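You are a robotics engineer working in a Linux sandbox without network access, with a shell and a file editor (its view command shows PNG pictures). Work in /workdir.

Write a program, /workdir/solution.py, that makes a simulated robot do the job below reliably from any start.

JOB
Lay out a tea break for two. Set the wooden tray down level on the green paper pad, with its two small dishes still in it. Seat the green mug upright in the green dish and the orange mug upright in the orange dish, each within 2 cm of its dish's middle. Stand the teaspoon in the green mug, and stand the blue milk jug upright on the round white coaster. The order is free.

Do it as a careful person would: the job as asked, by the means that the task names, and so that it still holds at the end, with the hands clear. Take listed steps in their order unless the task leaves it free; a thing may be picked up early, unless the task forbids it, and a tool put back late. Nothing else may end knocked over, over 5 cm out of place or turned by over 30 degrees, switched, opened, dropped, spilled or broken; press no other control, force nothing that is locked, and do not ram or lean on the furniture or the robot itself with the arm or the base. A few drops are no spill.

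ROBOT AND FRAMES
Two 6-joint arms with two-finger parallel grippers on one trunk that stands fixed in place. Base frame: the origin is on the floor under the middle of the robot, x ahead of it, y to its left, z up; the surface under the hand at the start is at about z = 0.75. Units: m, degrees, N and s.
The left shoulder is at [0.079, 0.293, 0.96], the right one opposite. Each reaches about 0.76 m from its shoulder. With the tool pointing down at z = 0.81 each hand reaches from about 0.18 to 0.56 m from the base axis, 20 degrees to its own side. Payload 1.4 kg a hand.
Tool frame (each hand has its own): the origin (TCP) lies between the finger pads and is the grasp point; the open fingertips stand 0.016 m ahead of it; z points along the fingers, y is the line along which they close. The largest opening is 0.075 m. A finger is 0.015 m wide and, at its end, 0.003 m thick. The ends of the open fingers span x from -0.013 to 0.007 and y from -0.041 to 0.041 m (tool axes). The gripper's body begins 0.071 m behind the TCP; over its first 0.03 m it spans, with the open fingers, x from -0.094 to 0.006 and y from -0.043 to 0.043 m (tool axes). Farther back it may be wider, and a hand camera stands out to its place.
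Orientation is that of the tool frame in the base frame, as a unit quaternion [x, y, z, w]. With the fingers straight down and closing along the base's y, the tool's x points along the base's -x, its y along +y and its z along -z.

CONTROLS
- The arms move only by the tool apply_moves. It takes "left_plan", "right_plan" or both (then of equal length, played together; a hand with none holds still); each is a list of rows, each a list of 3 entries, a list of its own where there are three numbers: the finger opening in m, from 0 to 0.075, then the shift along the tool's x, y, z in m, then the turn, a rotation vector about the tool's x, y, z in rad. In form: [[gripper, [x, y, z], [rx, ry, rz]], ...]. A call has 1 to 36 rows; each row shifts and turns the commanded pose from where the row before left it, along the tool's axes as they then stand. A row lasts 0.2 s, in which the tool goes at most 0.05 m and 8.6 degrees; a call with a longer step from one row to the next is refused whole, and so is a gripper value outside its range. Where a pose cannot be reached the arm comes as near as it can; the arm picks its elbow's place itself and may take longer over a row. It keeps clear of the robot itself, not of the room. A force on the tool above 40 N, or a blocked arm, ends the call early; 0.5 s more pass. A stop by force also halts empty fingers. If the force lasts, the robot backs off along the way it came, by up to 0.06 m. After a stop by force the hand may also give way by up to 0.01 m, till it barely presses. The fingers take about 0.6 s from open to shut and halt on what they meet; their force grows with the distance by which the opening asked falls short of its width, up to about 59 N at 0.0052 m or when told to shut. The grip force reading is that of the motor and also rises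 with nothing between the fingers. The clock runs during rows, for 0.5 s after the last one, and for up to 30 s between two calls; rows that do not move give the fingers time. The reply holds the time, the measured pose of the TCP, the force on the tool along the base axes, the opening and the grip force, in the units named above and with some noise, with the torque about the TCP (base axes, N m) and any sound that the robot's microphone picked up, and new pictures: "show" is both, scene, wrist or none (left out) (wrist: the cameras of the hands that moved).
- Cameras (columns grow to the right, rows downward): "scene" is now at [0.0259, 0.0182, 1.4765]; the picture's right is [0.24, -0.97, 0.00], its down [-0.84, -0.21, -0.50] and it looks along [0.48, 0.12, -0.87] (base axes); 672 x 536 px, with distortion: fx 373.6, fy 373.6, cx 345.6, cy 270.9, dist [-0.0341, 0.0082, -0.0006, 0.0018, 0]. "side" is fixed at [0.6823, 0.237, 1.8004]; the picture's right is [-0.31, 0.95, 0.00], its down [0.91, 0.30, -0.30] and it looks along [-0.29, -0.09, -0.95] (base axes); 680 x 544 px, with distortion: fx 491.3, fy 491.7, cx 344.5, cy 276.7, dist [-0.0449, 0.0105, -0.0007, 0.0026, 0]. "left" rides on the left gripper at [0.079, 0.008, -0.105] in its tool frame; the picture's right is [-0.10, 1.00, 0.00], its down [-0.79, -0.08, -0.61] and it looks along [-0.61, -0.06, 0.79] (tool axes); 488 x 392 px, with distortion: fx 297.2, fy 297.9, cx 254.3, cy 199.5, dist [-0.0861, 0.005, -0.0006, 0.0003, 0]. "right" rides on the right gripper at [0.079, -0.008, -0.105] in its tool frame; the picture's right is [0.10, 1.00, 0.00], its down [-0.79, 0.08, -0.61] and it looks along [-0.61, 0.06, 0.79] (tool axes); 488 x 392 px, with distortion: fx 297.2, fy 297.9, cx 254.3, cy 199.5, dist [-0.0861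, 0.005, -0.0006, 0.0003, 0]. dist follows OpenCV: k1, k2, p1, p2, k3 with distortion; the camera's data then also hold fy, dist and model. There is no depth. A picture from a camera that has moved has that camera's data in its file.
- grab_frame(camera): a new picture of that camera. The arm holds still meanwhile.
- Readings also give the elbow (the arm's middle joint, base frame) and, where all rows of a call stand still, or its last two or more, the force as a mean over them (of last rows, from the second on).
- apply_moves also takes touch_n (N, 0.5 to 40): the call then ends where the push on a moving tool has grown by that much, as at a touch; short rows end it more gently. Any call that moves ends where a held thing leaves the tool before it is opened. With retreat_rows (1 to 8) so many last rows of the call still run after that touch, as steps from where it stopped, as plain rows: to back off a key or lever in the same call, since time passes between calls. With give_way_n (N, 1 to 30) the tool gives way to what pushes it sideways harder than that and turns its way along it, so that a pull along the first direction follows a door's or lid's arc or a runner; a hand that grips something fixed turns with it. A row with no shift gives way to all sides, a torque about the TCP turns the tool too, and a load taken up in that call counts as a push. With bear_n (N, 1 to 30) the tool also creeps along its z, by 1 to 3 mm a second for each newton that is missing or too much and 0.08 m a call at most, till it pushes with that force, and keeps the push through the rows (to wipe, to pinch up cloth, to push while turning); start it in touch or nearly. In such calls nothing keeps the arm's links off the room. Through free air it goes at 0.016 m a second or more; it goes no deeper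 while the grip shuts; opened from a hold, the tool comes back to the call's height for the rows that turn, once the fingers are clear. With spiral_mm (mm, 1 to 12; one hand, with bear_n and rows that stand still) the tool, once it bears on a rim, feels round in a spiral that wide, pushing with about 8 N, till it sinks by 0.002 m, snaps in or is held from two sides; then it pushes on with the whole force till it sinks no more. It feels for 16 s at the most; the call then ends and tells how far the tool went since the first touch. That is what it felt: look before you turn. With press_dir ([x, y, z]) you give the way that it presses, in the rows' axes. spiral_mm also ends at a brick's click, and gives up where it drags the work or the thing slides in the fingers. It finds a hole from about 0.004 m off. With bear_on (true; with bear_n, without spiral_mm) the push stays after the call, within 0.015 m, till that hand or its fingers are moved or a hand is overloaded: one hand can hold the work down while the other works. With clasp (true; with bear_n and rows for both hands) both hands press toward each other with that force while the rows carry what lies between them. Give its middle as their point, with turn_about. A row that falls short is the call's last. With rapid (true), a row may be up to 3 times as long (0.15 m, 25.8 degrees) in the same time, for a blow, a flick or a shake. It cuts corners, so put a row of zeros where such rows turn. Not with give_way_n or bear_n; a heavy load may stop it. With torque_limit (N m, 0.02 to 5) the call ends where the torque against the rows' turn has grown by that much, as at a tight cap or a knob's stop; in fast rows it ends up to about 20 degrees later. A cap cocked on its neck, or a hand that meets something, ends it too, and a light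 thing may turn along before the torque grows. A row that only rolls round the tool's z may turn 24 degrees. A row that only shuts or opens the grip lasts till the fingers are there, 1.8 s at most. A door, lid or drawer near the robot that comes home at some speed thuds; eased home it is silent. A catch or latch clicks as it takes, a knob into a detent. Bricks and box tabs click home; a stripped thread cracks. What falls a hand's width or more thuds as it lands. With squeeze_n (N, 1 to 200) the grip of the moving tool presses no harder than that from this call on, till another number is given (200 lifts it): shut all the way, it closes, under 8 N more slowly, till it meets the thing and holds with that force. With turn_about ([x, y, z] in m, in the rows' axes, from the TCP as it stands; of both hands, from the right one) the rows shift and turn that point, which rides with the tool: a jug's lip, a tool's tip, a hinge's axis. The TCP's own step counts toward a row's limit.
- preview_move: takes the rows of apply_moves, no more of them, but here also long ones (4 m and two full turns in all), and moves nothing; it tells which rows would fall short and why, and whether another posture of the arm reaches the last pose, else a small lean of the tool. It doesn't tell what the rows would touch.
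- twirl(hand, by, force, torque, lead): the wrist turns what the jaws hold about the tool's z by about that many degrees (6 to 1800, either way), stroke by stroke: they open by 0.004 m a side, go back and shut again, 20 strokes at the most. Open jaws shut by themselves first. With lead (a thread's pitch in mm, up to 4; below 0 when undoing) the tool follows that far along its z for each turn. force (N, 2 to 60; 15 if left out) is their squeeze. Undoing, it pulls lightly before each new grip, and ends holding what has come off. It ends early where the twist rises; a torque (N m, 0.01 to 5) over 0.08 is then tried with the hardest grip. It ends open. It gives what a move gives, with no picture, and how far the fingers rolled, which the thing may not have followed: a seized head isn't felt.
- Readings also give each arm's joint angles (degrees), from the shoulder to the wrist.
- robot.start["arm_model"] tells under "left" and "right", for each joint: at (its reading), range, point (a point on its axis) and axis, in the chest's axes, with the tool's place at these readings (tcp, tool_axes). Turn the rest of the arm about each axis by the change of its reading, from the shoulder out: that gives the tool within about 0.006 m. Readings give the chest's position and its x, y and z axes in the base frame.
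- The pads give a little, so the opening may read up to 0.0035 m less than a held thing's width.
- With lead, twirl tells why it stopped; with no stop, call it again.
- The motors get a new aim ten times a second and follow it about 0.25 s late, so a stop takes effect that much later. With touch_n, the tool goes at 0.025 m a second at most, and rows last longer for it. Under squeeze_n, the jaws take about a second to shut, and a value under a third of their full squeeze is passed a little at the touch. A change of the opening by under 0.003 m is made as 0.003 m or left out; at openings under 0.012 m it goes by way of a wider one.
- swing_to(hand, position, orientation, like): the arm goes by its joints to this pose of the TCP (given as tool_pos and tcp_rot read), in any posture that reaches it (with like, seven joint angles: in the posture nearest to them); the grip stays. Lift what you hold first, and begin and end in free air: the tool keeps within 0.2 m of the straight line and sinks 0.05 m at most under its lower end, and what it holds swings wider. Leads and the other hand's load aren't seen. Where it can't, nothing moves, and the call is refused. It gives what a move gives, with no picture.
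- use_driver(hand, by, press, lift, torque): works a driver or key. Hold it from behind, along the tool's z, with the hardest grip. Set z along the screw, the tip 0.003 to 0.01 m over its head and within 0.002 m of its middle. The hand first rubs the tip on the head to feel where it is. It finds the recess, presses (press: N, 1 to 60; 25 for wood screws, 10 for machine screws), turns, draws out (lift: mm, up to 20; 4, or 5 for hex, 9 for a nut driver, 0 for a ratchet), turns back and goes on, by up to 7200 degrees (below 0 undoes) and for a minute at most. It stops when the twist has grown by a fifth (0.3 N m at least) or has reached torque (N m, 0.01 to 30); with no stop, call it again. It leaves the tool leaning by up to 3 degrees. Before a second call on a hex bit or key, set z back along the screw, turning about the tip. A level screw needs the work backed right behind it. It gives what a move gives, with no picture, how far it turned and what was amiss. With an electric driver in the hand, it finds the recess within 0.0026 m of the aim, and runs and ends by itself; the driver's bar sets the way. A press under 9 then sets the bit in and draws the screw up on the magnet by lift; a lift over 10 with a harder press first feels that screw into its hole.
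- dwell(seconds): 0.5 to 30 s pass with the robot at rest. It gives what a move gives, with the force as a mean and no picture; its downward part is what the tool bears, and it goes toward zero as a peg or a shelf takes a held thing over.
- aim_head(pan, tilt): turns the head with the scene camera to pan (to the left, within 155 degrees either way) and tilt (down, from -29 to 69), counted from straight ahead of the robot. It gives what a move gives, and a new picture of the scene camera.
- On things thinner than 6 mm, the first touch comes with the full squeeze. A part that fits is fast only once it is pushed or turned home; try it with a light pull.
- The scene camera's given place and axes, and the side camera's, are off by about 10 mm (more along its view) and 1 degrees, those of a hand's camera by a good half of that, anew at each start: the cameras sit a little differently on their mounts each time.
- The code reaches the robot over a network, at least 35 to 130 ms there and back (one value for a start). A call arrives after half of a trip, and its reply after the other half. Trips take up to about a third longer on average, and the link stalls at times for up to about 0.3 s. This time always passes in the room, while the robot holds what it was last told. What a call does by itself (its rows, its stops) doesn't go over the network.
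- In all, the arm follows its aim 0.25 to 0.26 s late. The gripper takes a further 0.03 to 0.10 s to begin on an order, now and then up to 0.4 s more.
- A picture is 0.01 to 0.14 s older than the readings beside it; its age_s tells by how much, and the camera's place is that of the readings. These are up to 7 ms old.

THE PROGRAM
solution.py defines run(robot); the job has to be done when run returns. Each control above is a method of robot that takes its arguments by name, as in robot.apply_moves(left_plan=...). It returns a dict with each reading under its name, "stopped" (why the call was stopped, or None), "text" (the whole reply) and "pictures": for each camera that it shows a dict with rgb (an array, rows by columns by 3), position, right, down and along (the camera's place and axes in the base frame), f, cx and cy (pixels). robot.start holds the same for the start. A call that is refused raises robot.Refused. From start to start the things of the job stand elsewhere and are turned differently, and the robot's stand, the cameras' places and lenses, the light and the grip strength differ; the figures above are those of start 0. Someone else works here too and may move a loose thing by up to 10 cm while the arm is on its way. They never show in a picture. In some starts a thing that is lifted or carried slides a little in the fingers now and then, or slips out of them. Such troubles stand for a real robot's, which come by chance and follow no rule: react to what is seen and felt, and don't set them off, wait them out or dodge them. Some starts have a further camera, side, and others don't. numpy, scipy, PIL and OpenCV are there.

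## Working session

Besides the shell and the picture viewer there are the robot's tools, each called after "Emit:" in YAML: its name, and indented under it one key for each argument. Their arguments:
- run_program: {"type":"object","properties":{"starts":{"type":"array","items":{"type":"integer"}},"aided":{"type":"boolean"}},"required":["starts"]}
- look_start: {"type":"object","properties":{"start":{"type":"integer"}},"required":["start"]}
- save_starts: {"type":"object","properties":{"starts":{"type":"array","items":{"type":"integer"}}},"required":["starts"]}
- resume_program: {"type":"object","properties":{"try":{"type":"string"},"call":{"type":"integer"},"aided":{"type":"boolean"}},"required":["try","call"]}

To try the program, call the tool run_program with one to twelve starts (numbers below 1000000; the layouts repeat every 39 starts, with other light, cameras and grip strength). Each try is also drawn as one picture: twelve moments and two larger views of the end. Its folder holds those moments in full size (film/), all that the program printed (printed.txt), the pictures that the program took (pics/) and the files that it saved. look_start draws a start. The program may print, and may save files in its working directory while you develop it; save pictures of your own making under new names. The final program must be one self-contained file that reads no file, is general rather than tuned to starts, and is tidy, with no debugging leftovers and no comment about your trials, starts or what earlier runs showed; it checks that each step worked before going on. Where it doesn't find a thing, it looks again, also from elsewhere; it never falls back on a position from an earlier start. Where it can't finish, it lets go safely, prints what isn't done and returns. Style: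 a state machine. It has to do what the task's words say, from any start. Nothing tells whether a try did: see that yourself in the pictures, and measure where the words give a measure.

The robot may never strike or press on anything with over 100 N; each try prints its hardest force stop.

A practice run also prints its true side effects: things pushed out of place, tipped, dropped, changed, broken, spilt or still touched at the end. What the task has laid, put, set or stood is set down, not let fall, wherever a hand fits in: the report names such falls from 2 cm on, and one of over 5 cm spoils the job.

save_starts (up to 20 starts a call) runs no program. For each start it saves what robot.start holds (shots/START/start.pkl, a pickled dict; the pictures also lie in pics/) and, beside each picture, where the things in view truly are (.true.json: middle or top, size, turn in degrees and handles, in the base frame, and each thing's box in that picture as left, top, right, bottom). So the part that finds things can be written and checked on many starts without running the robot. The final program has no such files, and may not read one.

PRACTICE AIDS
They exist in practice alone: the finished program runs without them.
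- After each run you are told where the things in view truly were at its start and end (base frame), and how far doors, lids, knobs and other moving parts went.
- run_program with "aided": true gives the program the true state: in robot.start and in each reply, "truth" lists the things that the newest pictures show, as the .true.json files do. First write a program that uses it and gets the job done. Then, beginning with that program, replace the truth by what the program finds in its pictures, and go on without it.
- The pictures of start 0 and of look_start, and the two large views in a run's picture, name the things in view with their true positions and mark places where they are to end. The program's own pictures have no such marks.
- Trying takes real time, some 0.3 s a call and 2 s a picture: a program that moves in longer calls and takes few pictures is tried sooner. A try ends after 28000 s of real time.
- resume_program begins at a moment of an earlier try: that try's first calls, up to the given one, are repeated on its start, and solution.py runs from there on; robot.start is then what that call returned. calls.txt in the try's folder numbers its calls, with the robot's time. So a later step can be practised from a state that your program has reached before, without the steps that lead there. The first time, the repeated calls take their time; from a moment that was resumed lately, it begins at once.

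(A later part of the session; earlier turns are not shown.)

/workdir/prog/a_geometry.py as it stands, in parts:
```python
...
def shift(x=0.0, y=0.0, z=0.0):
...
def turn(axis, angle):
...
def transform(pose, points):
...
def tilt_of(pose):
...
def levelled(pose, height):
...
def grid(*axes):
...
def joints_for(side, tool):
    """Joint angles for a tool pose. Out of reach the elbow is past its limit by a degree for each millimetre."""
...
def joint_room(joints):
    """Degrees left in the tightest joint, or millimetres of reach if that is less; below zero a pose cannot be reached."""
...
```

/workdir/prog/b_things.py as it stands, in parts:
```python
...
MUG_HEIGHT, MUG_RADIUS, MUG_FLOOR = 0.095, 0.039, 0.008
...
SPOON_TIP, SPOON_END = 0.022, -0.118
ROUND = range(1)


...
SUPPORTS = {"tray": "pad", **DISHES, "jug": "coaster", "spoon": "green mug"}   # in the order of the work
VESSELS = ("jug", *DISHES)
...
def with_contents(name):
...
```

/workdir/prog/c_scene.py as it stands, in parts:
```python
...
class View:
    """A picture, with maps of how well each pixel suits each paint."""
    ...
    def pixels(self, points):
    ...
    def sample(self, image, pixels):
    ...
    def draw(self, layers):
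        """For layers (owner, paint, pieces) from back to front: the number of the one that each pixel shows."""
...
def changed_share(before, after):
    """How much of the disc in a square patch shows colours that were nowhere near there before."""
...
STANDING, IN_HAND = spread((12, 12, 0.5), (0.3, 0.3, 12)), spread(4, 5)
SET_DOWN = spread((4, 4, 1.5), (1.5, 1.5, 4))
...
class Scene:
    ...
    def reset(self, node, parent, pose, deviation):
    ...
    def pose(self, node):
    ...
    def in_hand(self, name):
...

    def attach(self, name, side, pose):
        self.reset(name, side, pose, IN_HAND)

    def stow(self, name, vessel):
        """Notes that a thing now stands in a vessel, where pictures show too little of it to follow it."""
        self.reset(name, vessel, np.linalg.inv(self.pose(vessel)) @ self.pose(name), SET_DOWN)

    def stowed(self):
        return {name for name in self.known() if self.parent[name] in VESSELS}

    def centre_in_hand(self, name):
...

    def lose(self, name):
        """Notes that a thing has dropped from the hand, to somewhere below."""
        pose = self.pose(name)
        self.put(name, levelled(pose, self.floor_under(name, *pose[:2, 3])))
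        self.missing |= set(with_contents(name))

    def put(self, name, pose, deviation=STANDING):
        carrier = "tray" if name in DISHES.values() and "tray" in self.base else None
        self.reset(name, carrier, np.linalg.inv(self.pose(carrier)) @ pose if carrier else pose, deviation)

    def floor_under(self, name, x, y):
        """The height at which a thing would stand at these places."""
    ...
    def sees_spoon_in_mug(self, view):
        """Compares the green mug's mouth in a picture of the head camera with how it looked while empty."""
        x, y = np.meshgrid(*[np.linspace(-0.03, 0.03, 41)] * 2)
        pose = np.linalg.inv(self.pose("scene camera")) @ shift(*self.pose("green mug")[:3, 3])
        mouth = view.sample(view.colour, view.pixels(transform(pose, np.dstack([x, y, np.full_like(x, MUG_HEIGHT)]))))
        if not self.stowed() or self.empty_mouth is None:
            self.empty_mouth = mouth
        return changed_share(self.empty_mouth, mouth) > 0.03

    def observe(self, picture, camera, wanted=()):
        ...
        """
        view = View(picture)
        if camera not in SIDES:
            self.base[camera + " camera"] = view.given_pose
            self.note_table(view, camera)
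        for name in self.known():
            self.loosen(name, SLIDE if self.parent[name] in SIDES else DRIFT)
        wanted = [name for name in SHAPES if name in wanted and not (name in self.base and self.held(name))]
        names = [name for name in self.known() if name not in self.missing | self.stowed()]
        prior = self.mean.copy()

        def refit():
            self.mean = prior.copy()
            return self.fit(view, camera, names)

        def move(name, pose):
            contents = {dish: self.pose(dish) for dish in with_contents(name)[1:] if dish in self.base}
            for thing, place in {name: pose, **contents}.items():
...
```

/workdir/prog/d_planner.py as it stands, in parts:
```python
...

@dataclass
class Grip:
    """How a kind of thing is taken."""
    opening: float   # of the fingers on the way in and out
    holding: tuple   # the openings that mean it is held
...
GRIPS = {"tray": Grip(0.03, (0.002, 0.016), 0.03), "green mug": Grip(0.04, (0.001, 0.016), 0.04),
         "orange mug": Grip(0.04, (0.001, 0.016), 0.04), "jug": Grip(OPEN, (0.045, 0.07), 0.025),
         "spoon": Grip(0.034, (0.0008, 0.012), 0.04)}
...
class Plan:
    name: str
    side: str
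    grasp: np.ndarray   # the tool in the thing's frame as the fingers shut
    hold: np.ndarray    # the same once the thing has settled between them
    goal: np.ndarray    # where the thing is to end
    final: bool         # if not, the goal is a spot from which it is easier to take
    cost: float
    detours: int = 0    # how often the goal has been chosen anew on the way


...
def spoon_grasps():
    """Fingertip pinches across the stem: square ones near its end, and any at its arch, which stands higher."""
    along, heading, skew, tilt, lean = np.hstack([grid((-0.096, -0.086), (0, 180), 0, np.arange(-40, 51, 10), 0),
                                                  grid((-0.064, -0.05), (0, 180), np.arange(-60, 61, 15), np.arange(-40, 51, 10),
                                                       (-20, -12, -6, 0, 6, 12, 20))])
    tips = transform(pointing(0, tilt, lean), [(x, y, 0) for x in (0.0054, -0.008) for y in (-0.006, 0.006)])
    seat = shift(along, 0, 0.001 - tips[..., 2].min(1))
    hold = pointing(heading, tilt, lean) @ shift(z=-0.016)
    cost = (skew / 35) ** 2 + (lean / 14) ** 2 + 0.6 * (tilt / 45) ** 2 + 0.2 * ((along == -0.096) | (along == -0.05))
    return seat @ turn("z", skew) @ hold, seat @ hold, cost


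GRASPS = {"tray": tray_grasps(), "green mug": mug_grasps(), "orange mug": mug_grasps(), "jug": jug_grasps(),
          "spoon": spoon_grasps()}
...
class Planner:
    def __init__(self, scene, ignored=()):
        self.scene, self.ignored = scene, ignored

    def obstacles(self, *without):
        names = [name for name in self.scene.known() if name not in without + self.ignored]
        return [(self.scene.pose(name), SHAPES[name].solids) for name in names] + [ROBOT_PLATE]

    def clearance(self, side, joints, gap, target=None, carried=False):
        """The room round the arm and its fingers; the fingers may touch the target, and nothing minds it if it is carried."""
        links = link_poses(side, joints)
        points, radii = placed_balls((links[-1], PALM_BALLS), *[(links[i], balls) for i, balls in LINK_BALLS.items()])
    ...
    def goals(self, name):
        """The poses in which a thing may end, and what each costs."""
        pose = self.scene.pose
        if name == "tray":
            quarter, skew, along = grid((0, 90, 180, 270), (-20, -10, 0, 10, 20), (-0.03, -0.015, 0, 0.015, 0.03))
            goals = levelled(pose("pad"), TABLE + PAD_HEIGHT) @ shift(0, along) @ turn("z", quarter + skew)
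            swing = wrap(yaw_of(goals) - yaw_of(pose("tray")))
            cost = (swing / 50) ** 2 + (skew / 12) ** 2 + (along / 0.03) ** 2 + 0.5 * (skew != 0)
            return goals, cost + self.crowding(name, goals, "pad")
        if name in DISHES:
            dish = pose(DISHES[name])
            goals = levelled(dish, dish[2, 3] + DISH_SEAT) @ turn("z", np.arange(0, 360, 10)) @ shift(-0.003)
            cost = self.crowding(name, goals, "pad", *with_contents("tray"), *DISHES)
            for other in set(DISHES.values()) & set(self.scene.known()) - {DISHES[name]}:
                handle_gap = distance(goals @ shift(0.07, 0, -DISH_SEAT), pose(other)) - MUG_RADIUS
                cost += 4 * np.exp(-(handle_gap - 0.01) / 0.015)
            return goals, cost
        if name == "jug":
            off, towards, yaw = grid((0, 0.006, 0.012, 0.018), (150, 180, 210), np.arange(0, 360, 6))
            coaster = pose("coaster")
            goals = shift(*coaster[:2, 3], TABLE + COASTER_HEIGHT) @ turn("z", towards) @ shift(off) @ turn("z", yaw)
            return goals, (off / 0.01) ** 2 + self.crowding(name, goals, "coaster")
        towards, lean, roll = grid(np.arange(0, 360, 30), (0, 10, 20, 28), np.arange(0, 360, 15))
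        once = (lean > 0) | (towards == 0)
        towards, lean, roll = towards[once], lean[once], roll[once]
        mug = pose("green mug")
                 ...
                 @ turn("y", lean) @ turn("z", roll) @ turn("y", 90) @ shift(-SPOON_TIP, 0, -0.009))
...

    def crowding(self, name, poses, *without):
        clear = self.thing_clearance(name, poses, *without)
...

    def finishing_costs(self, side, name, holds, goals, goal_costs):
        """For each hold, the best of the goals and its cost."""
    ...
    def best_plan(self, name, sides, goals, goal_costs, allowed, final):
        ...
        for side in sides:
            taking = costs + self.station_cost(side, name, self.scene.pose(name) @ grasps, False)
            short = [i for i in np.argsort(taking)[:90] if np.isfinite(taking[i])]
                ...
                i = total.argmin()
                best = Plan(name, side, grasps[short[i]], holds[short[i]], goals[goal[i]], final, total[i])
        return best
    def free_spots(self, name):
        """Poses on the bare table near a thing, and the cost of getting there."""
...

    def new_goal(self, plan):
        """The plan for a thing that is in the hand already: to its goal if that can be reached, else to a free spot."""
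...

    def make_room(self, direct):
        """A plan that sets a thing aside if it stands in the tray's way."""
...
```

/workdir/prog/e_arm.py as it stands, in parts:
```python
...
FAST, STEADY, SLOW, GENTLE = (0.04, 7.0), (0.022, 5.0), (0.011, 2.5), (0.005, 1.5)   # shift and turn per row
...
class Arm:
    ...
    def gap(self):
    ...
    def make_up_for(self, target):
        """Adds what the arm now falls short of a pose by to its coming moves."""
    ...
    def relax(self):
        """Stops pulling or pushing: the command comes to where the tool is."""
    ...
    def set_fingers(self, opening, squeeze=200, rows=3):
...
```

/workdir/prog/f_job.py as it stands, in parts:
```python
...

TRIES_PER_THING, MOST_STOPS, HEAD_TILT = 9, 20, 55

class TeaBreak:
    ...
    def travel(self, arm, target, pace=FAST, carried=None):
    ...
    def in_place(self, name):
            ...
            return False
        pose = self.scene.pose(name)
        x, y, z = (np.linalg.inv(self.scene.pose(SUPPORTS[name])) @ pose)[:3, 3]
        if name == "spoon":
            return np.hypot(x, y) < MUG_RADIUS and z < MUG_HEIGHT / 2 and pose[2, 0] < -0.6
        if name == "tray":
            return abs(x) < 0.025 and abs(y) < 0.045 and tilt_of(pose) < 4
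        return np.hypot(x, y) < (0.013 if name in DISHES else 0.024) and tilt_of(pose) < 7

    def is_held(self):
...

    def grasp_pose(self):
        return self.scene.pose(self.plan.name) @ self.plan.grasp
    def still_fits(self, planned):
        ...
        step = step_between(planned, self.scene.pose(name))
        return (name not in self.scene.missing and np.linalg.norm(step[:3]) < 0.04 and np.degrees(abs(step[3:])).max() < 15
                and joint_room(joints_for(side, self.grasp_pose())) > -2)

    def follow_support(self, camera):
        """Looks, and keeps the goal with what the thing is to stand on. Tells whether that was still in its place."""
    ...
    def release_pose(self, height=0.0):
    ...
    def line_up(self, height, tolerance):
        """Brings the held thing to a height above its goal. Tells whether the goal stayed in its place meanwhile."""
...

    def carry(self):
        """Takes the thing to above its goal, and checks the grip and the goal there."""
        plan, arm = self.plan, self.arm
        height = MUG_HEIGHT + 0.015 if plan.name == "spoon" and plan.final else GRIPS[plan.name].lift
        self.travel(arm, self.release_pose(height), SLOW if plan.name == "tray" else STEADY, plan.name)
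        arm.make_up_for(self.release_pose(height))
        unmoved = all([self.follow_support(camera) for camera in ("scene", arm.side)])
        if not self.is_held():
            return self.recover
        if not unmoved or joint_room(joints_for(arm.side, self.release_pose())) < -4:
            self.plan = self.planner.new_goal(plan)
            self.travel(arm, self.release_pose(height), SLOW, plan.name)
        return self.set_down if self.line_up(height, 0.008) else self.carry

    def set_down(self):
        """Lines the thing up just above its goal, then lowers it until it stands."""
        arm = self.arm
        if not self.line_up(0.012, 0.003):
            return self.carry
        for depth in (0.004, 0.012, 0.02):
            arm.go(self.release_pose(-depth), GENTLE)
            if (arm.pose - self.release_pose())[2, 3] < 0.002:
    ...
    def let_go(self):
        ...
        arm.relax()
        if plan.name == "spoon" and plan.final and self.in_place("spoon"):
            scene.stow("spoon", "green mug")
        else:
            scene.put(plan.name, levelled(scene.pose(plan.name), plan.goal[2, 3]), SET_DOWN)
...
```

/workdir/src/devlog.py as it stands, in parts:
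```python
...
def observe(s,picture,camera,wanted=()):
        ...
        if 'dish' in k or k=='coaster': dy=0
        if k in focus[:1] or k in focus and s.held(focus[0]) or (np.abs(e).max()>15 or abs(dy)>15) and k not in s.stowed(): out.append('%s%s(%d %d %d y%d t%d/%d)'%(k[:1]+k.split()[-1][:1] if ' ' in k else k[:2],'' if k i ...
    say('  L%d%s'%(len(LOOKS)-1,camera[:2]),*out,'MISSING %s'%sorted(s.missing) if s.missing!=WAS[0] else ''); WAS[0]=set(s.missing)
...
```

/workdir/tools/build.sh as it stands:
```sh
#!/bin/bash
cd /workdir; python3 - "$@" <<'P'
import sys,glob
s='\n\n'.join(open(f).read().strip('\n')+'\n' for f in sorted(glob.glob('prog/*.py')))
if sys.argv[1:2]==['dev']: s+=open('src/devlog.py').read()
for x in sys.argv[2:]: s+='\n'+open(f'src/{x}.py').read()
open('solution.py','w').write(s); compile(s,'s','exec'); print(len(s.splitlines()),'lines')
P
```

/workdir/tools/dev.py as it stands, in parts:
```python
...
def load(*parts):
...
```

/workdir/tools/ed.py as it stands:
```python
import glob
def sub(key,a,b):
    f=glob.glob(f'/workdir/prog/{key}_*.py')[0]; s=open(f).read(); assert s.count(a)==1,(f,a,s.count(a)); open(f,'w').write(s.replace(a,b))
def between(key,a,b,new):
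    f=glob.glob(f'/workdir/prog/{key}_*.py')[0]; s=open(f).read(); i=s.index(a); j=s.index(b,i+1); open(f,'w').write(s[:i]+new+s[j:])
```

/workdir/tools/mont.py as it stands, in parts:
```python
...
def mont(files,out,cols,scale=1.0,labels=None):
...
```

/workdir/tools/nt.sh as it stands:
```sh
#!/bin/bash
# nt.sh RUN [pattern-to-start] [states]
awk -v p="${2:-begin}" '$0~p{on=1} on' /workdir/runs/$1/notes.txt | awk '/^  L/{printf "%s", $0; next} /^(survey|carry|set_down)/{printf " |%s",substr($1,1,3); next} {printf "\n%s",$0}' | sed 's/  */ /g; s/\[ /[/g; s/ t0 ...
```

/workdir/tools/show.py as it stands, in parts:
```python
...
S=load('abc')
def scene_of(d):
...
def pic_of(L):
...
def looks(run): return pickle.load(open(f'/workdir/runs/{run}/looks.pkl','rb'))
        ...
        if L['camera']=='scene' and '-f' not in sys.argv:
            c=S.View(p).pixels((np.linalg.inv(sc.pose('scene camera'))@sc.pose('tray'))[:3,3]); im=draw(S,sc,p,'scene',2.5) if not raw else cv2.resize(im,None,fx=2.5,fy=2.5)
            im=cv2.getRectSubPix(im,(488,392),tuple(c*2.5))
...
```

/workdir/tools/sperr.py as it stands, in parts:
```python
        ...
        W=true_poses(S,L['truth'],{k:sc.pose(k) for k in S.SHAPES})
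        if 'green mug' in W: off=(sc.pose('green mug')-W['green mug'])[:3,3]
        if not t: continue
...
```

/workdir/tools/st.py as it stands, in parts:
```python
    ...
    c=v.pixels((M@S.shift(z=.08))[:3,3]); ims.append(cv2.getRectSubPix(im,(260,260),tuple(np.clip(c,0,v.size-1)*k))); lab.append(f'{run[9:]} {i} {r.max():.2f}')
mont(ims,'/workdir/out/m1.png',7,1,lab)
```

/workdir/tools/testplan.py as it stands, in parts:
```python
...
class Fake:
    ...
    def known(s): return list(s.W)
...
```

```bash
cd /workdir/tools; cat > sphand.py <<'P'
from show import *
np.set_printoptions(precision=0)
for run in sys.argv[1:]:
    print(run,end='')
    LOG=pickle.load(open(f'/workdir/runs/{run}/log.pkl','rb')); was=False; n=0
    for i,L in enumerate(looks(run)[:70]):
        sc=scene_of(L['after']); side=sc.parent.get('spoon')
        if side not in S.SIDES: was=False; continue
        t=[x for x in L['truth'] if 'spoon' in x['name'] and x['centre'][1]<.8]
        if not t or L['camera']=='scene': continue
        if not was: H=sc.in_hand('spoon'); print('\n  gap%.1f dir%s end%s:'%(sc.gap[side]*1000,np.round(H[:3,0]*100).astype(int),np.round((H@S.shift(-.118))[:3,3]*1000).astype(int)),end=''); n=0
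        was=True; n+=1
        if n<4: T=sc.pose('spoon'); print(' L%d est pitch %d tilt %d | true tilt %d dz %d;'%(i,np.degrees(np.arcsin(-T[2,0])),S.tilt_of(T),t[0]['tilt'],1000*(t[0]['centre'][2]-(T@S.shift(-.048,0,.007))[2,3])),end='')
    print()
print(t)
P
python3 sphand.py 010_start15 010_start12 010_start38 010_start16 009_start10 009_start1 008_start0
```

```text
010_start15
  gap8.0 dir[100   2   1] end[-23  -2  16]: L8 est pitch 0 tilt 0 | true tilt 9 dz -9; L10 est pitch 89 tilt 89 | true tilt 104 dz -6; L11 est pitch 89 tilt 89 | true tilt 104 dz -6;
010_start12
  gap6.0 dir[-98  -4  17] end[51  0  7]: L8 est pitch 0 tilt 0 | true tilt 13 dz -3; L10 est pitch 0 tilt 1 | true tilt 13 dz -1; L11 est pitch 0 tilt 0 | true tilt 14 dz 0;
  gap7.4 dir[97  5 25] end[-31  -1  23]: L18 est pitch -7 tilt 7 | true tilt 18 dz 4; L20 est pitch 89 tilt 89 | true tilt 96 dz -13; L21 est pitch 89 tilt 90 | true tilt 97 dz -13;
010_start38
  gap6.5 dir[ 76 -13 -64] end[-38  13  60]: L14 est pitch 0 tilt 2 | true tilt 16 dz 5; L16 est pitch 0 tilt 0 | true tilt 14 dz 4; L17 est pitch 0 tilt 1 | true tilt 14 dz 3;
  gap8.0 dir[ 99   6 -11] end[-21  -1  32]: L26 est pitch -8 tilt 8 | true tilt 18 dz 4; L28 est pitch 80 tilt 80 | true tilt 88 dz -13; L29 est pitch 80 tilt 80 | true tilt 88 dz -14;
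010_start16
  gap1.8 dir[-74  10  67] end[ 41  -7 -18]: L6 est pitch 2 tilt 2 | true tilt 87 dz -2; L8 est pitch 0 tilt 0 | true tilt 88 dz -1; L9 est pitch 0 tilt 1 | true tilt 87 dz 0;
  gap1.9 dir[-95  -1  32] end[53  6  3]: L17 est pitch -1 tilt 1 | true tilt 87 dz 4; L19 est pitch 0 tilt 0 | true tilt 88 dz 3; L20 est pitch 0 tilt 0 | true tilt 88 dz 3;
  gap8.3 dir[100  -2  -1] end[-21   0  19]: L31 est pitch -1 tilt 2 | true tilt 14 dz 0;
009_start10
  gap7.8 dir[-86   0  51] end[21  0 10]: L46 est pitch 0 tilt 1 | true tilt 2 dz 1; L48 est pitch 89 tilt 89 | true tilt 89 dz 2; L49 est pitch 88 tilt 89 | true tilt 89 dz 2;
009_start1
  gap8.2 dir[-84  -1  54] end[19 -1  5]: L52 est pitch 2 tilt 2 | true tilt 1 dz 0; L54 est pitch 80 tilt 84 | true tilt 84 dz -7; L55 est pitch 79 tilt 84 | true tilt 85 dz -7;
008_start0
  gap7.3 dir[ 98  -2 -17] end[-32   1  24]: L53 est pitch 0 tilt 0 | true tilt 5 dz -1; L55 est pitch 81 tilt 81 | true tilt 83 dz 0; L56 est pitch 78 tilt 78 | true tilt 80 dz -1;
[{'name': 'teaspoon', 'centre': [0.409, 0.1, 0.869], 'size': [0.14, 0.029, 0.014], 'yaw': 174.0, 'tilt': 82, 'foot_top_z': [0.798, 0.939], 'handles': [[0.412, 0.1, 0.888]]}]
```

```bash
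cd /workdir; tools/nt.sh 010_start12 "^approach" 14 260 | sed 's/gm?*([^)]*)//g; s/gmug?*([^)]*)//g' | cut -c1-200| tail -9; cd tools; python3 - <<'P'
from show import *
LK=looks('010_start12'); ims=[];lab=[]
for i in (13,26):
    L=LK[i]; sc=scene_of(L['before']); p=pic_of(L); v=S.View(p); m0=sc.empty_mouth
    A=scene_of(L['after']); print(i,L['camera'],sc.stowed(),sc.missing,A.missing,A.stowed())
    M=np.linalg.inv(A.pose('scene camera'))@A.pose('green mug'); c=v.pixels((M@S.shift(z=.08))[:3,3])
    ims.append(cv2.resize(cv2.getRectSubPix(p['rgb'][...,::-1].copy(),(90,90),tuple(c)),(270,270),interpolation=cv2.INTER_CUBIC)); lab.append(i)
    if sc.stowed():
        x,y=np.meshgrid(*[np.linspace(-.03,.03,41)]*2); pose=np.linalg.inv(A.pose('scene camera'))@S.shift(*A.pose('green mug')[:3,3])
        print(S.changed_share(m0,v.sample(v.colour,v.pixels(S.transform(pose,np.dstack([x,y,0*x+.095]))))))
mont(ims,'/workdir/out/m1.png',4,1,lab)
P
```

```text
lift c44 t67 spoon r [561 -456 768] gap7.4 off[0 0 0 0 0 0] L18 c46 ri  sspo(-9 -3 6 y-3 t7/18) |car L19 c49 sc  sspo?(-34 -24 36 y156 t90/96) L20 c50 ri  sspo?(-34 -24 36 y156 t90/96) L21 c52 ri  ssp
 STOPPED 60 stopped in row 2 (right hand): the held thing left the tool; the comma
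recover c60 t90 spoon r [364 51 862] gap0.0
back_off c60 t90 spoon r [364 51 862] gap0.0 off[103 22 -61 71 -39 126] |sur L25 c65 sc  sspo?(-33 20 -4 y69 t0/129) MISSING ['spoon']
search c65 t100 L26 c66 si  sspo?(-33 20 -4 y69 t0/129) MISSING ['spoon'] L27 c68 le  sspo?(-33 20 -4 y69 t0/129) MISSING ['spoon'] L28 c69 sc  sspo?(-33 20 -4 y69 t0/129) MISSING ['spoon'] L29 c71 ri
search c92 t165 L43 c93 si  sspo?(-164 -639 -4 y120 t0/129) MISSING ['spoon'] L44 c95 le  sspo?(-164 -639 -4 y120 t0/129) MISSING ['spoon'] L45 c96 sc  sspo?(-164 -639 -4 y120 t0/129) MISSING ['spoon'
search c119 t228 L60 c120 si  sspo?(-149 -706 -4 y-63 t0/129) MISSING ['spoon'] L61 c122 le  sspo?(-149 -706 -4 y-63 t0/129) MISSING ['spoon'] L62 c123 sc  sspo?(-149 -706 -4 y-63 t0/129) MISSING ['sp
finish c146 t291 

13 right set() set() set() set()
26 side set() {'spoon'} {'spoon'} set()
```

```bash
cd /workdir/tools; python3 - <<'P'
from ed import *
between('c','    def attach(self','    def stowed(self','''    def attach(self, name, side, pose):
        self.reset(name, side, pose, IN_HAND)
        self.missing.discard(name)

''')
sub('c','''    def stowed(self):
        return {name for name in self.known() if self.parent[name] in VESSELS}
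''','''    def spoon_in_mug(self):
        return self.parent.get("spoon") == "green mug"
''')
between('c','    def lose(self','    def put(self','''    def lose(self, name):
        """Notes that a thing has left the hand and has come to rest somewhere below."""
        pose = self.pose(name)
        if name == "spoon" and np.hypot(*(pose - self.pose("green mug"))[:2, 3]) < MUG_RADIUS:
            self.reset(name, "green mug", shift(z=MUG_FLOOR) @ SPOON_UPRIGHT, SET_DOWN)
        else:
            self.put(name, levelled(pose, self.floor_under(name, *pose[:2, 3])))
        self.missing |= set(with_contents(name))

''')
sub('c','if not self.stowed() or self.empty_mouth','if not self.spoon_in_mug() or self.empty_mouth')
sub('c','''        names = [name for name in self.known() if name not in self.missing | self.stowed()]
''','''        # Pictures show too little of the spoon to follow it while it is in a hand or in the mug.
        names = [name for name in self.known() if name not in self.missing and not (name == "spoon" and self.parent[name])]
''')
sub('b','''ROUND = range(1)
''','''SPOON_UPRIGHT = turn("y", 90) @ shift(-SPOON_TIP, 0, -0.009)   # standing on its tip
ROUND = range(1)
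''')
between('d','        towards, lean, roll = grid(np.arange(0, 360, 30)','    def crowding','''        towards, lean, roll = grid(np.arange(0, 360, 30), (0, 9, 18), np.arange(0, 360, 15))
        once = (lean > 0) | (towards == 0)
        towards, lean, roll = towards[once], lean[once], roll[once]
        goals = (shift(*pose("green mug")[:3, 3]) @ turn("z", towards) @ shift(-0.018 * np.tan(np.radians(lean)), 0, MUG_FLOOR)
                 @ turn("y", lean) @ turn("z", roll) @ SPOON_UPRIGHT)
        return goals, (lean / 18) ** 2

''')
sub('d','''    return seat @ turn("z", skew) @ hold, seat @ hold, cost
''','''    droop = -SPOON_DROOP * (along < -0.08)
    return seat @ turn("z", skew) @ hold, seat @ turn("y", droop) @ hold, cost
''')
sub('d','''

@dataclass
class Plan:''','''
SPOON_DROOP = 5        # allowed for in a spoon held by its end, which can only give way downwards
SPOON_EDGEWISE = 0.004   # a narrower grip means that its stem has rolled over between the fingers


@dataclass
class Plan:''')
between('d','    def new_goal(self','    def make_room','''    def new_goal(self, plan, final):
        """The plan for a thing that is in the hand already: to its goal if that is asked for and can be reached, else to a free spot."""
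        hold = np.linalg.inv(self.scene.in_hand(plan.name))
        goals, costs = self.goals(plan.name) if final else self.free_spots(plan.name)
        (best,), (cost,) = self.finishing_costs(plan.side, plan.name, hold[None], goals, costs)
        if np.isfinite(cost):
            return replace(plan, goal=goals[best], final=final, detours=plan.detours + 1)
        return self.new_goal(plan, False) if final else replace(plan, goal=plan.origin, final=False)

''')
sub('d','''    goal: np.ndarray    # where the thing is to end
''','''    origin: np.ndarray  # where the thing stood
    goal: np.ndarray    # where it is to end
''')
sub('d','holds[short[i]], goals[goal[i]]','holds[short[i]], self.scene.pose(name), goals[goal[i]]')
sub('d','''        self.scene, self.ignored = scene, ignored
''','''        self.scene, self.ignored = scene, ignored
        self.dislike = {name: np.zeros(len(grasps)) for name, (grasps, _, _) in GRASPS.items()}

    def note_failure(self, plan):
        """Makes grasps like one that failed less attractive."""
        tips_and_palm = [(0, 0, 0.016), (0, 0, -0.03), (0.03, 0, 0)]
        apart = np.linalg.norm(transform(GRASPS[plan.name][0], tips_and_palm) - transform(plan.grasp, tips_and_palm), axis=2)
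        self.dislike[plan.name] += np.exp(-apart.mean(1) / 0.015)
''')
sub('d','taking = costs + self.station_cost','taking = costs + self.dislike[name][allowed] + self.station_cost')
between('f','        pose = self.scene.pose(name)\n        x, y, z','        if name == "tray":','''        if name == "spoon":
            return self.scene.spoon_in_mug()
        pose = self.scene.pose(name)
        x, y = (np.linalg.inv(self.scene.pose(SUPPORTS[name])) @ pose)[:2, 3]
''')
between('f','        return (name not in self.scene.missing and','    def follow_support','''        gone = name in self.scene.missing and not (name == "spoon" and self.seen_from_hand)
        return (not gone and np.linalg.norm(step[:3]) < 0.04 and np.degrees(abs(step[3:])).max() < 15
                and joint_room(joints_for(side, self.grasp_pose())) > -3)

''')
between('f','    def carry(self','    def set_down','''    def carry(self):
        """Takes the thing to above its goal, and checks the grip and the goal there."""
        plan, arm = self.plan, self.arm
        if plan.final and self.has_rolled():
            plan = self.plan = self.planner.new_goal(plan, False)
        height = MUG_HEIGHT + 0.015 if plan.name == "spoon" and plan.final else GRIPS[plan.name].lift
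        self.travel(arm, self.release_pose(height), SLOW if plan.name == "tray" else STEADY, plan.name)
        arm.make_up_for(self.release_pose(height))
        unmoved = all([self.follow_support(camera) for camera in ("scene", arm.side)])
        if not self.is_held():
            return self.recover
        in_reach = joint_room(joints_for(arm.side, self.release_pose())) > -4
        if not plan.final or unmoved and in_reach and not self.has_rolled() and self.line_up(height, 0.008):
            return self.set_down
        self.plan = self.planner.new_goal(plan, plan.detours < MOST_DETOURS)
        return self.carry

''')
sub('f','''    def grasp_pose(self''','''    def has_rolled(self):
        return self.plan.name == "spoon" and self.arm.gap < SPOON_EDGEWISE

    def grasp_pose(self''')
sub('f','TRIES_PER_THING, MOST_STOPS, HEAD_TILT = 9, 20, 55','TRIES_PER_THING, SEARCHES_PER_THING, MOST_DETOURS, MOST_STOPS = 14, 6, 3, 20\nHEAD_TILT = 55')
sub('f','''        if not self.line_up(0.012, 0.003):
            return self.carry
''','''        if not self.line_up(0.012, 0.003):
            self.plan = self.planner.new_goal(self.plan, self.plan.detours < MOST_DETOURS)
            return self.carry
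''')
sub('f','''        if plan.name == "spoon" and plan.final and self.in_place("spoon"):
            scene.stow("spoon", "green mug")
''','''        if plan.name == "spoon" and plan.final:
            scene.lose("spoon")
''')
sub('f','''        arm = self.arm
        arm.relax()
        arm.set_fingers(GRIPS''','''        arm = self.arm
        self.planner.note_failure(self.plan)
        arm.relax()
        arm.set_fingers(GRIPS''')
sub('f','TRIES_PER_THING, SEARCHES_PER_THING, MOST_DETOURS, MOST_STOPS = 14, 6, 3, 20','TRIES_PER_THING, MOST_DETOURS, MOST_STOPS = 14, 3, 20')
P
sed -i 's/ and k not in s.stowed()/ and not (k=="spoon" and s.spoon_in_mug())/' ../src/devlog.py
python3 - <<'P'
from show import *
LK=looks('010_start12'); ims=[];lab=[]
for i in range(26,75):
    L=LK[i]; A=scene_of(L['after']); B=scene_of(L['before'])
    if 'spoon' in B.missing and 'spoon' not in A.missing:
        p=pic_of(L); v=S.View(p); cam=L['camera']; print(i,cam,A.pose('spoon')[:3,3])
        im=draw(S,A,p,cam,1.5,['spoon']); c=v.pixels((np.linalg.inv(A.pose(cam+' camera'))@A.pose('spoon')@S.shift(-.05))[:3,3])
        ims.append(cv2.getRectSubPix(im,(260,260),tuple(np.clip(c,0,v.size-1)*1.5))); lab.append(i)
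mont(ims,'/workdir/out/m1.png',6,1,lab)
P
cd ..; python3 tools/testplan.py 0 1 3 9 15 22 31 32 | sed 's/ tra.*jug[^|]*|//'
```

```text
0 spo r 3.4 10/0>86 1s
1 spo r 1.4 30/0>55 1s
3 spo r 1.2 30/0>55 2s
9 spo r 0.8 20/0>65 1s
15 spo r 3.1 10/0>86 2s
22 spo r 2.3 20/0>88 1s
31 spo r 2.9 10/0>77 2s
32 spo r 1.0 30/0>55 4sTraceback (most recent call last):
  File "<stdin>", line 9, in <module>
  File "/workdir/tools/mont.py", line 5, in mont
    h=max(i.shape[0] for i in ims);w=max(i.shape[1] for i in ims)
ValueError: max() iterable argument is empty
```

```bash
cd /workdir/tools; python3 - <<'P'
from ed import *
sub('f','for depth in (0.004, 0.012, 0.02):','for depth in (0.004, 0.011):')
sub('d','np.tan(np.radians(lean)), 0, MUG_FLOOR)','np.tan(np.radians(lean)), 0, MUG_FLOOR + 0.006)')
P
cd ..; tools/build.sh dev; ls runs/010_start12
```

```text
1569 lines
calls.txt
film
film.png
log.pkl
looks.pkl
notes.txt
pics
printed.txt
solution.py
```

Emit:
run_program:
  starts: [15,21,3,4,5,6]
  aided: true

```text
start 15: the program ran to its end; ended at 346 s after 205 calls; force stops 0; side effects: tea mug tipped; tea mug was dropped, not set down; picture: runs/011_start15/film.png
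truly, at the start (base frame, m): finished work tray middle [0.65, -0.098, 0.765], turned -90.0 degrees; paper pad middle [0.417, -0.066, 0.753], turned 178.0 degrees; mug middle [0.436, 0.277, 0.797], turned -90.0 degrees; clay trinket dish middle [0.635, -0.054, 0.764], turned -90.0 degrees; mug middle [0.343, -0.496, 0.797], turned -90.0 degrees; clay trinket dish middle [0.665, -0.142, 0.764], turned -90.0 degrees; teaspoon middle [0.577, -0.409, 0.757], turned 76.0 degrees; milk jug middle [0.652, 0.324, 0.8], turned 44.0 degrees; coaster blank middle [0.612, 0.173, 0.752], turned -153.0 degrees
truly, at the end (base frame, m): finished work tray middle [0.417, -0.063, 0.772], turned -93.0 degrees; paper pad middle [0.417, -0.066, 0.753], turned 178.0 degrees; mug middle [0.379, -0.015, 0.827], turned -177.0 degrees; clay trinket dish middle [0.404, -0.018, 0.771], turned -92.0 degrees; clay trinket dish middle [0.429, -0.107, 0.771], turned -92.0 degrees; teaspoon middle [0.42, -0.017, 0.852], turned 165.0 degrees; milk jug middle [0.624, 0.175, 0.805], turned -5.0 degrees; coaster blank middle [0.612, 0.173, 0.752], turned -153.0 degrees
Not done: the orange mug is not in its place at the orange dish (not found: orange mug).
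tries {'tray': 1, 'green mug': 1, 'orange mug': 15, 'jug': 1, 'spoon': 1} stops 1 t 345.9

start 21: the program ran to its end; ended at 407 s after 244 calls; force stops 0; side effects: none; picture: runs/011_start21/film.png
truly, at the start (base frame, m): finished work tray middle [0.65, -0.041, 0.765], turned -90.0 degrees; paper pad middle [0.423, -0.031, 0.753], turned -90.0 degrees; mug middle [0.333, 0.164, 0.797], turned -90.0 degrees; clay trinket dish middle [0.635, 0.003, 0.764], turned -90.0 degrees; mug middle [0.366, -0.26, 0.797], turned -90.0 degrees; clay trinket dish middle [0.665, -0.085, 0.764], turned -90.0 degrees; teaspoon middle [0.654, -0.342, 0.757], turned -89.0 degrees; milk jug middle [0.611, 0.373, 0.8], turned 87.0 degrees; coaster blank middle [0.727, 0.24, 0.752], turned -119.0 degrees
truly, at the end (base frame, m): finished work tray middle [0.42, -0.029, 0.772], turned -90.0 degrees; paper pad middle [0.423, -0.031, 0.753], turned -90.0 degrees; mug middle [0.412, 0.03, 0.827], turned 72.0 degrees; clay trinket dish middle [0.405, 0.015, 0.771], turned -89.0 degrees; mug middle [0.449, -0.079, 0.827], turned -31.0 degrees; clay trinket dish middle [0.435, -0.073, 0.771], turned -90.0 degrees; teaspoon middle [0.413, 0.025, 0.848], turned -125.0 degrees; milk jug middle [0.749, 0.243, 0.805], turned 16.0 degrees; coaster blank middle [0.727, 0.24, 0.752], turned -119.0 degrees
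tries {'tray': 4, 'green mug': 1, 'orange mug': 1, 'jug': 2, 'spoon': 6} stops 1 t 407.1

start 3: the program ran to its end; ended at 212 s after 137 calls; force stops 0; side effects: none; picture: runs/011_start3/film.png
truly, at the start (base frame, m): finished work tray middle [0.711, 0.0, 0.765], turned -90.0 degrees; paper pad middle [0.448, -0.005, 0.753], turned 166.0 degrees; mug middle [0.495, 0.354, 0.797], turned -90.0 degrees; clay trinket dish middle [0.696, 0.044, 0.764], turned -90.0 degrees; mug middle [0.436, -0.403, 0.797], turned -90.0 degrees; clay trinket dish middle [0.726, -0.044, 0.764], turned -90.0 degrees; teaspoon middle [0.584, -0.265, 0.757], turned -13.0 degrees; milk jug middle [0.632, 0.373, 0.8], turned -142.0 degrees; coaster blank middle [0.827, 0.272, 0.752], turned -100.0 degrees
truly, at the end (base frame, m): finished work tray middle [0.44, -0.004, 0.772], turned -104.0 degrees; paper pad middle [0.448, -0.005, 0.753], turned 166.0 degrees; mug middle [0.424, 0.04, 0.827], turned 179.0 degrees; clay trinket dish middle [0.436, 0.042, 0.771], turned -104.0 degrees; mug middle [0.458, -0.058, 0.827], turned -28.0 degrees; clay trinket dish middle [0.444, -0.05, 0.771], turned -104.0 degrees; teaspoon middle [0.462, 0.029, 0.851], turned 156.0 degrees; milk jug middle [0.8, 0.262, 0.805], turned -143.0 degrees; coaster blank middle [0.827, 0.272, 0.752], turned -100.0 degrees
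tries {'tray': 1, 'green mug': 1, 'orange mug': 1, 'jug': 1, 'spoon': 1} stops 0 t 212.1

start 4: the program ran to its end; ended at 236 s after 142 calls; force stops 0; side effects: none; picture: runs/011_start4/film.png
truly, at the start (base frame, m): finished work tray middle [0.6, -0.166, 0.765], turned -90.0 degrees; paper pad middle [0.351, -0.187, 0.753], turned 3.0 degrees; mug middle [0.426, 0.071, 0.797], turned -90.0 degrees; clay trinket dish middle [0.585, -0.122, 0.764], turned -90.0 degrees; mug middle [0.316, -0.523, 0.797], turned -90.0 degrees; clay trinket dish middle [0.615, -0.21, 0.764], turned -90.0 degrees; teaspoon middle [0.554, -0.324, 0.757], turned 4.0 degrees; milk jug middle [0.436, 0.26, 0.8], turned -118.0 degrees; coaster blank middle [0.715, 0.141, 0.752], turned -18.0 degrees
truly, at the end (base frame, m): finished work tray middle [0.351, -0.193, 0.772], turned -86.0 degrees; paper pad middle [0.351, -0.187, 0.753], turned 3.0 degrees; mug middle [0.329, -0.132, 0.827], turned 101.0 degrees; clay trinket dish middle [0.333, -0.151, 0.771], turned -86.0 degrees; mug middle [0.379, -0.248, 0.827], turned -45.0 degrees; clay trinket dish middle [0.368, -0.236, 0.771], turned -86.0 degrees; teaspoon middle [0.346, -0.166, 0.85], turned 133.0 degrees; milk jug middle [0.69, 0.146, 0.805], turned 174.0 degrees; coaster blank middle [0.715, 0.141, 0.752], turned -18.0 degrees
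tries {'tray': 1, 'green mug': 1, 'orange mug': 2, 'jug': 1, 'spoon': 1} stops 0 t 235.8

start 5: the program ran to its end; ended at 319 s after 197 calls; force stops 0; side effects: none; picture: runs/011_start5/film.png
truly, at the start (base frame, m): finished work tray middle [0.684, 0.0, 0.765], turned -90.0 degrees; paper pad middle [0.457, 0.01, 0.753], turned -90.0 degrees; mug middle [0.348, 0.198, 0.797], turned -90.0 degrees; clay trinket dish middle [0.669, 0.044, 0.764], turned -90.0 degrees; mug middle [0.52, -0.17, 0.797], turned -90.0 degrees; clay trinket dish middle [0.699, -0.044, 0.764], turned -90.0 degrees; teaspoon middle [0.666, -0.306, 0.757], turned 178.0 degrees; milk jug middle [0.471, 0.364, 0.8], turned 41.0 degrees; coaster blank middle [0.776, 0.414, 0.752], turned 2.0 degrees
truly, at the end (base frame, m): finished work tray middle [0.455, 0.01, 0.772], turned -90.0 degrees; paper pad middle [0.454, 0.01, 0.753], turned -90.0 degrees; mug middle [0.442, 0.068, 0.827], turned 68.0 degrees; clay trinket dish middle [0.437, 0.053, 0.771], turned -90.0 degrees; mug middle [0.48, -0.041, 0.827], turned -28.0 degrees; clay trinket dish middle [0.465, -0.034, 0.771], turned -91.0 degrees; teaspoon middle [0.458, 0.049, 0.852], turned 173.0 degrees; milk jug middle [0.797, 0.419, 0.805], turned 0.0 degrees; coaster blank middle [0.776, 0.414, 0.752], turned 2.0 degrees
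tries {'tray': 2, 'green mug': 1, 'orange mug': 1, 'jug': 1, 'spoon': 3} stops 0 t 319.1

start 6: the program ran to its end; ended at 273 s after 180 calls; force stops 0; side effects: none; picture: runs/011_start6/film.png
truly, at the start (base frame, m): finished work tray middle [0.65, 0.168, 0.765], turned -90.0 degrees; paper pad middle [0.391, 0.205, 0.753], turned 99.0 degrees; mug middle [0.385, 0.43, 0.797], turned -90.0 degrees; clay trinket dish middle [0.635, 0.212, 0.764], turned -90.0 degrees; mug middle [0.357, -0.102, 0.797], turned -90.0 degrees; clay trinket dish middle [0.665, 0.124, 0.764], turned -90.0 degrees; teaspoon middle [0.613, -0.16, 0.757], turned 156.0 degrees; milk jug middle [0.563, 0.556, 0.8], turned 82.0 degrees; coaster blank middle [0.759, 0.425, 0.752], turned -82.0 degrees
truly, at the end (base frame, m): finished work tray middle [0.392, 0.209, 0.772], turned -82.0 degrees; paper pad middle [0.391, 0.205, 0.753], turned 99.0 degrees; mug middle [0.357, 0.246, 0.827], turned -169.0 degrees; clay trinket dish middle [0.369, 0.25, 0.771], turned -81.0 degrees; mug middle [0.425, 0.162, 0.827], turned -23.0 degrees; clay trinket dish middle [0.412, 0.168, 0.771], turned -82.0 degrees; teaspoon middle [0.394, 0.26, 0.851], turned -158.0 degrees; milk jug middle [0.779, 0.435, 0.805], turned 30.0 degrees; coaster blank middle [0.759, 0.425, 0.752], turned -82.0 degrees
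tries {'tray': 1, 'green mug': 1, 'orange mug': 1, 'jug': 1, 'spoon': 3} stops 0 t 273.1
```

```bash
cd /workdir; tools/nt.sh 011_start15 "^approach.*orange" 7 400; grep -c "" runs/011_start15/notes.txt; grep "^search" runs/011_start15/notes.txt | tr '\n' ' '; echo; tools/nt.sh 011_start21 "^begin" 14 330;  tools/nt.sh 011_start21 "^approach.*spoon" 19 260
```

```text
approach c57 t95 orange mug r [249 -529 1021] gap25.5 cost0.2 tilt9 L24ri om(-6 -2 0) L25ri om(-7 -4 0) 
grasp c61 t100 orange mug r [302 -487 877] gap39.5 off[1 3 -40 0 0 0] L26ri om(-8 -4 0) 
lift c65 t107 orange mug r [302 -495 835] gap7.0 off[0 0 0 0 0 0] L27ri om(-9 -2 7 y-1 t4/4) od?(-1 1 2) |car
 STOPPED 68 stopped in row 3 (right hand): the held thing left the tool; the comma
recover c68 t111 orange mug r [319 -463 889] gap0.0
back_off c68 t111 orange mug r [319 -463 889] gap0.0 off[-14 1 -50 -1 -1 -1] |sur L28sc om?(668 -210 781 y97 t0/89) MISSING ['orange mug']
search c73 t118 L29si om?(588 -119 781 y-18 t0/89) L30le om?(587 -118 781 y-18 t0/89) L31sc om?(589 -118 781 y-19 t0/89) L32ri L33sc om?(588 -118 781 y-19 t0/89) L34le om?(588 -118 781 y-19 t0/89) L35sc L36ri L37sc om?(588 -118 781 y-19 t0/89) L38le om?(530 394 781 y-78 t0/89) L39sc L40ri L41sc om?(530 395 781 y-78 t0/89) L42le om?(530 396 781 y-78 t0/89) L43sc MISSING []

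151
search c73 t118  search c104 t189  search c112 t202  search c120 t218  search c128 t231  search c136 t243  search c144 t259  
begin c0 t0 L0sc MISSING ['coaster', 'jug', 'spoon'] |sur L1sc MISSING ['coaster']
search c4 t9 L2si MISSING []
approach c5 t9 tray r [250 -519 1018] gap75.1 cost3.1 tilt25 L3ri tr(2 1 0 y1) L4ri tr?(3 1 0 y1) MISSING ['tray']
back_off c9 t20 tray r [560 -58 810] gap30.3 off[0 5 -37 -1 0 1] |sur L5sc tr(3 1 0 y1) MISSING ['coaster']
approach c14 t32 tray r [249 -519 1018] gap30.3 cost4.6 tilt25 L6ri tr(4 4 0 y1) L7ri tr(5 7 0 y2) L8ri tr?(6 8 0 y1) MISSING ['coaster', 'tray']
back_off c20 t45 tray r [565 -67 818] gap30.3 off[-2 9 -46 0 0 0] |sur L9sc tr(3 1 0 y1) MISSING ['coaster']
approach c25 t57 tray r [249 -521 1017] gap30.3 cost4.9 tilt35 L10ri tr(4 0 0 y1) L11ri tr(6 1 0 y2) L12ri tr(6 1 0 y2) 
grasp c31 t67 tray r [593 -135 810] gap30.3 off[-3 0 -39 0 0 0] L13ri tr(6 0 0 y1) 
lift c35 t74 tray r [617 -134 778] gap5.6 off[0 0 0 0 0 0] L14ri pa?(0 -5 0 y2) tr(4 0 3 y1) |car L15sc pa?(0 -1 0 y1) tr(3 0 2 y1 t3/1) L16ri pa?(2 2 0 y1) tr(2 0 3 y1 t1/1) L17ri pa?(4 2 0 y1) tr(2 0 3 y1) |set L18ri pa?(3 2 0 y1) tr(2 0 3 y1) L19ri pa?(3 2 0) tr(2 0 3 y1) 
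let_go c47 t89 tray r [386 -122 784] gap5.6 off[0 0 2] L20ri tr(1 0 1 y2 t1/0) |sur L21sc tr(1 0 1 y1 t1/0) 
approach c53 t100 green mug l [249 521 1018] gap75.1 cost0.3 tilt0 L22le gm(-3 -2 0 y1) L23le gm(-3 -2 0 y1) 
grasp c57 t106 green mug l [363 161 878] gap40.0 off[1 -2 -40 0 0 0] L24le gm(-3 -2 0 y1) 
lift c61 t113 green mug l [360 164 837] gap7.4 off[0 0 0 0 0 0] L25le gm(-6 -2 1 y2 t1/0) gd(-1 0 1) |car L26sc gm?(-3 0 2 y1 t1/1) gd(0 -1 1) L27le gm(-1 1 1 y1 t1/1) gd(-1 -1 1) L28le gm(-1 0 1 y2 t0/1) gd(-1 -1 1) |set L29le gm(-2 0 0 y1 t0/1) gd?(-1 -1 1) 
let_go c72 t131 green mug l [386 46 867] gap7.4 off[1 0 1] L30le gm(-2 0 0 y1 t1/0) |sur L31sc gm(-1 0 1 t1/0) 

approach c129 t215 spoon* r [250 -519 1020] gap26.3 cost2.9 tilt32 L54ri sp(7 1 -1 y4) L55ri sp(8 1 -1 y3) 
grasp c133 t222 spoon* r [647 -299 804] gap34.4 off[-3 1 -41 -1 0 -1] L56ri sp(9 0 -1 y3) L57ri sp(9 0 -1 y2) L58ri sp(9 0 -1 y3) 
lift c142 t233 spoon* r [670 -315 767] gap1.9 off[1 2 0 7 -3 13] L59ri gm?(-2 -4 1 t4/0) sp?(16 2 -2 y5 t3/74) |car L60sc gm(-1 -4 1 t4/0) sp?(23 -1 7 y5 t1/79) L61ri gm?(-1 -4 1 t4/0) sp?(12 -1 -2 y5 t1/78) |set L62ri gm?(-1 -4 1 t4/0) sp?(11 -1 -3 y5 t1/76) 
let_go c152 t242 spoon* r [558 -349 769] gap1.9 off[2 -1 1] L64ri sp(12 -3 0 y8 t1/18) |sur L65sc sp(10 -3 0 y7 t1/18) 
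approach c158 t252 spoon r [250 -519 1017] gap21.8 cost0.8 tilt0 L66ri sp?(1 5 0 y167 t0/18) MISSING ['spoon']
back_off c160 t257 spoon r [563 -325 875] gap33.7 off[92 -5 -108 2 2 160] |sur L67sc sp(7 2 0 t0/18) MISSING []
approach c165 t269 spoon r [251 -517 1019] gap33.7 cost1.5 tilt0 L68ri sp(4 2 0 y-2 t0/18) L69ri sp(21 6 0 y179 t0/18) 
back_off c169 t278 spoon r [554 -331 798] gap33.7 off[66 -20 -31 2 2 -179] |sur L70sc sp(6 3 0 t0/18) 
approach c174 t290 spoon r [251 -514 1014] gap33.7 cost1.9 tilt20 L71ri sp(-14 22 0 y-3 t0/18) L72ri sp?(37 -5 0 y168 t0/18) MISSING ['spoon']
back_off c178 t298 spoon r [548 -284 803] gap33.7 off[-123 73 7 58 1 159] |sur L73sc sp(6 3 0 t0/18) MISSING []
approach c183 t309 spoon r [250 -517 1013] gap33.7 cost2.5 tilt9 L74ri sp(10 2 0 y-1 t0/18) L75ri sp(9 2 0 y-1 t0/18) L76ri sp(9 2 0 y-2 t0/18) 
grasp c189 t319 spoon r [563 -340 804] gap33.7 off[0 -1 -37 0 0 0] L77ri sp(10 2 0 y-2 t0/18) L78ri sp(10 2 0 y-2 t0/18) 
lift c196 t329 spoon r [568 -334 768] gap1.5 off[-1 0 0 0 5 0] L79ri gm?(-1 -5 1 y1 t4/0) sp?(8 3 -9 y-9 t5/90) |car L80sc gm(-1 -4 2 y1 t4/0) sp?(13 -3 -10 y-9 t0/90) L81ri gm?(-1 -4 2 y1 t4/0) sp?(13 -3 -10 y-9 t0/90) |set L82ri gm?(-1 -4 2 y1 t4/0) sp?(13 -
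let_go c206 t346 spoon* r [458 -493 769] gap1.5 off[0 0 2] L83ri sp?(24 -6 0 y-26 t0/18) |sur L84sc sp(7 -2 0 y-3 t0/18) 
approach c212 t356 spoon r [251 -518 1018] gap21.5 cost1.9 tilt10 L85ri sp(8 -4 0 y-2 t0/18) L86ri sp(9 -6 0 y-2 t0/18) L87ri sp(8 -7 0 y-2 t0/18) 
grasp c218 t364 spoon r [455 -517 806] gap34.4 off[3 0 -38 0 0 0] L88ri sp(9 -8 0 y-2 t0/18) 
lift c223 t372 spoon r [451 -515 769] gap7.8 off[-1 0 0 0 5 0] L89ri gm?(-1 -4 2 t4/0) sp?(7 -8 -2 y1 t4/16) |car L90sc gm(-2 -4 2 t4/0) sp?(5 5 11 y-120 t90/86) L91ri gm?(-2 -4 2 t4/0) sp?(5 5 11 y-120 t90/86) L92ri gm?(-2 -4 2 t4/0) sp?(7 3 10 y43 t90/86) |s
 STOPPED 239 stopped in row 2 (right hand): the held thing left the tool; the comma
recover c239 t396 spoon r [410 8 907] gap0.0
```

```bash
cd /workdir; cat > tools/slips.py <<'P'
import pickle,glob,sys,numpy as np
for d in sorted(glob.glob('/workdir/runs/*')):
    if d.split('/')[-1]<(sys.argv[1] if sys.argv[1:] else '0'): continue
    try: LOG=pickle.load(open(d+'/log.pkl','rb'))
    except Exception: continue
    for i,e in enumerate(LOG):
        r=e['reply']
        if r.get('stopped') and 'left the tool' in r['stopped']:
            s='right' if '(right' in r['stopped'] else 'left'
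            j=i-1
            while j>0 and 'squeeze_n' not in LOG[j].get('args',{}): j-=1
            if 'squeeze_n' in e['args']: j=i
            g=LOG[j]['reply']; p=np.array(r[s+'_tool_pos'])-g[s+'_tool_pos']
            n=sum(1 for k in range(i) if LOG[k].get('args',{}).get('squeeze_n')==20)
            print(d.split('/')[-1],'c',i,'grasp#',n,'gap%.1f'%(g[s+'_finger_gap']*1e3),'dt%.1f'%(r['t']-g['t']),'up%d'%(p[2]*1e3),'xy%d'%(np.hypot(*p[:2])*1e3),r['stopped'][11:17],'of',len(e['args'][s+'_plan']),'z%d'%(g[s+'_tool_pos'][2]*1e3))
P
python3 tools/slips.py; python3 - <<'P'
import pickle
LOG=pickle.load(open('/workdir/runs/011_start15/log.pkl','rb')); print(LOG[68]['reply']['text'][:900])
P
cd tools; python3 show.py 011_start15 27 28 -f -n
```

```text
t: 111.4
left_tool_pos: [0.2428, 0.5147, 1.0181]
left_tcp_rot: [-0.388, 0.92, 0.029, 0.043]
left_wrist_force: [1.3, -0.1, -0.1]
left_moment: [-0.03, 0.01, 0.0]
left_finger_gap: 0.0255
left_gripper_force: 0.0
left_joint angles: [-48.6, 7.0, 0.0, 87.7, 79.5, 90.9, -3.0]
left_elbow: [0.095, 0.3392, 1.222]
right_tool_pos: [0.3218, -0.4661, 0.8908]
right_tcp_rot: [0.419, 0.901, -0.047, 0.1]
right_wrist_force: [-1.5, 0.3, -0.5]
right_moment: [0.02, 0.03, 0.03]
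right_finger_gap: 0.0
right_gripper_force: 44.2
right_joint angles: [-32.7, 9.4, 0.0, 114.1, 44.3, 93.8, 16.7]
right_elbow: [0.1129, -0.334, 1.2201]
right joints allow a turn about the tool's z of: [100.0, -140.0]
chest position: [0.0001, -0.0002, 0.96]
chest axes: [[1.0, 0.0, 0.0], [0.0, 1.0, 0.0], [0.0, 0.0, 1.0]]
head pan, tilt: [-14.0, 55.0]
heard: thud
stopped in row 3 (right hand): the held thing left the tool; the commanded pose iTraceback (most recent call last):
  File "/workdir/tools/slips.py", line 7, in <module>
    r=e['reply']
      ~^^^^^^^^^
TypeError: tuple indices must be integers or slices, not str
```

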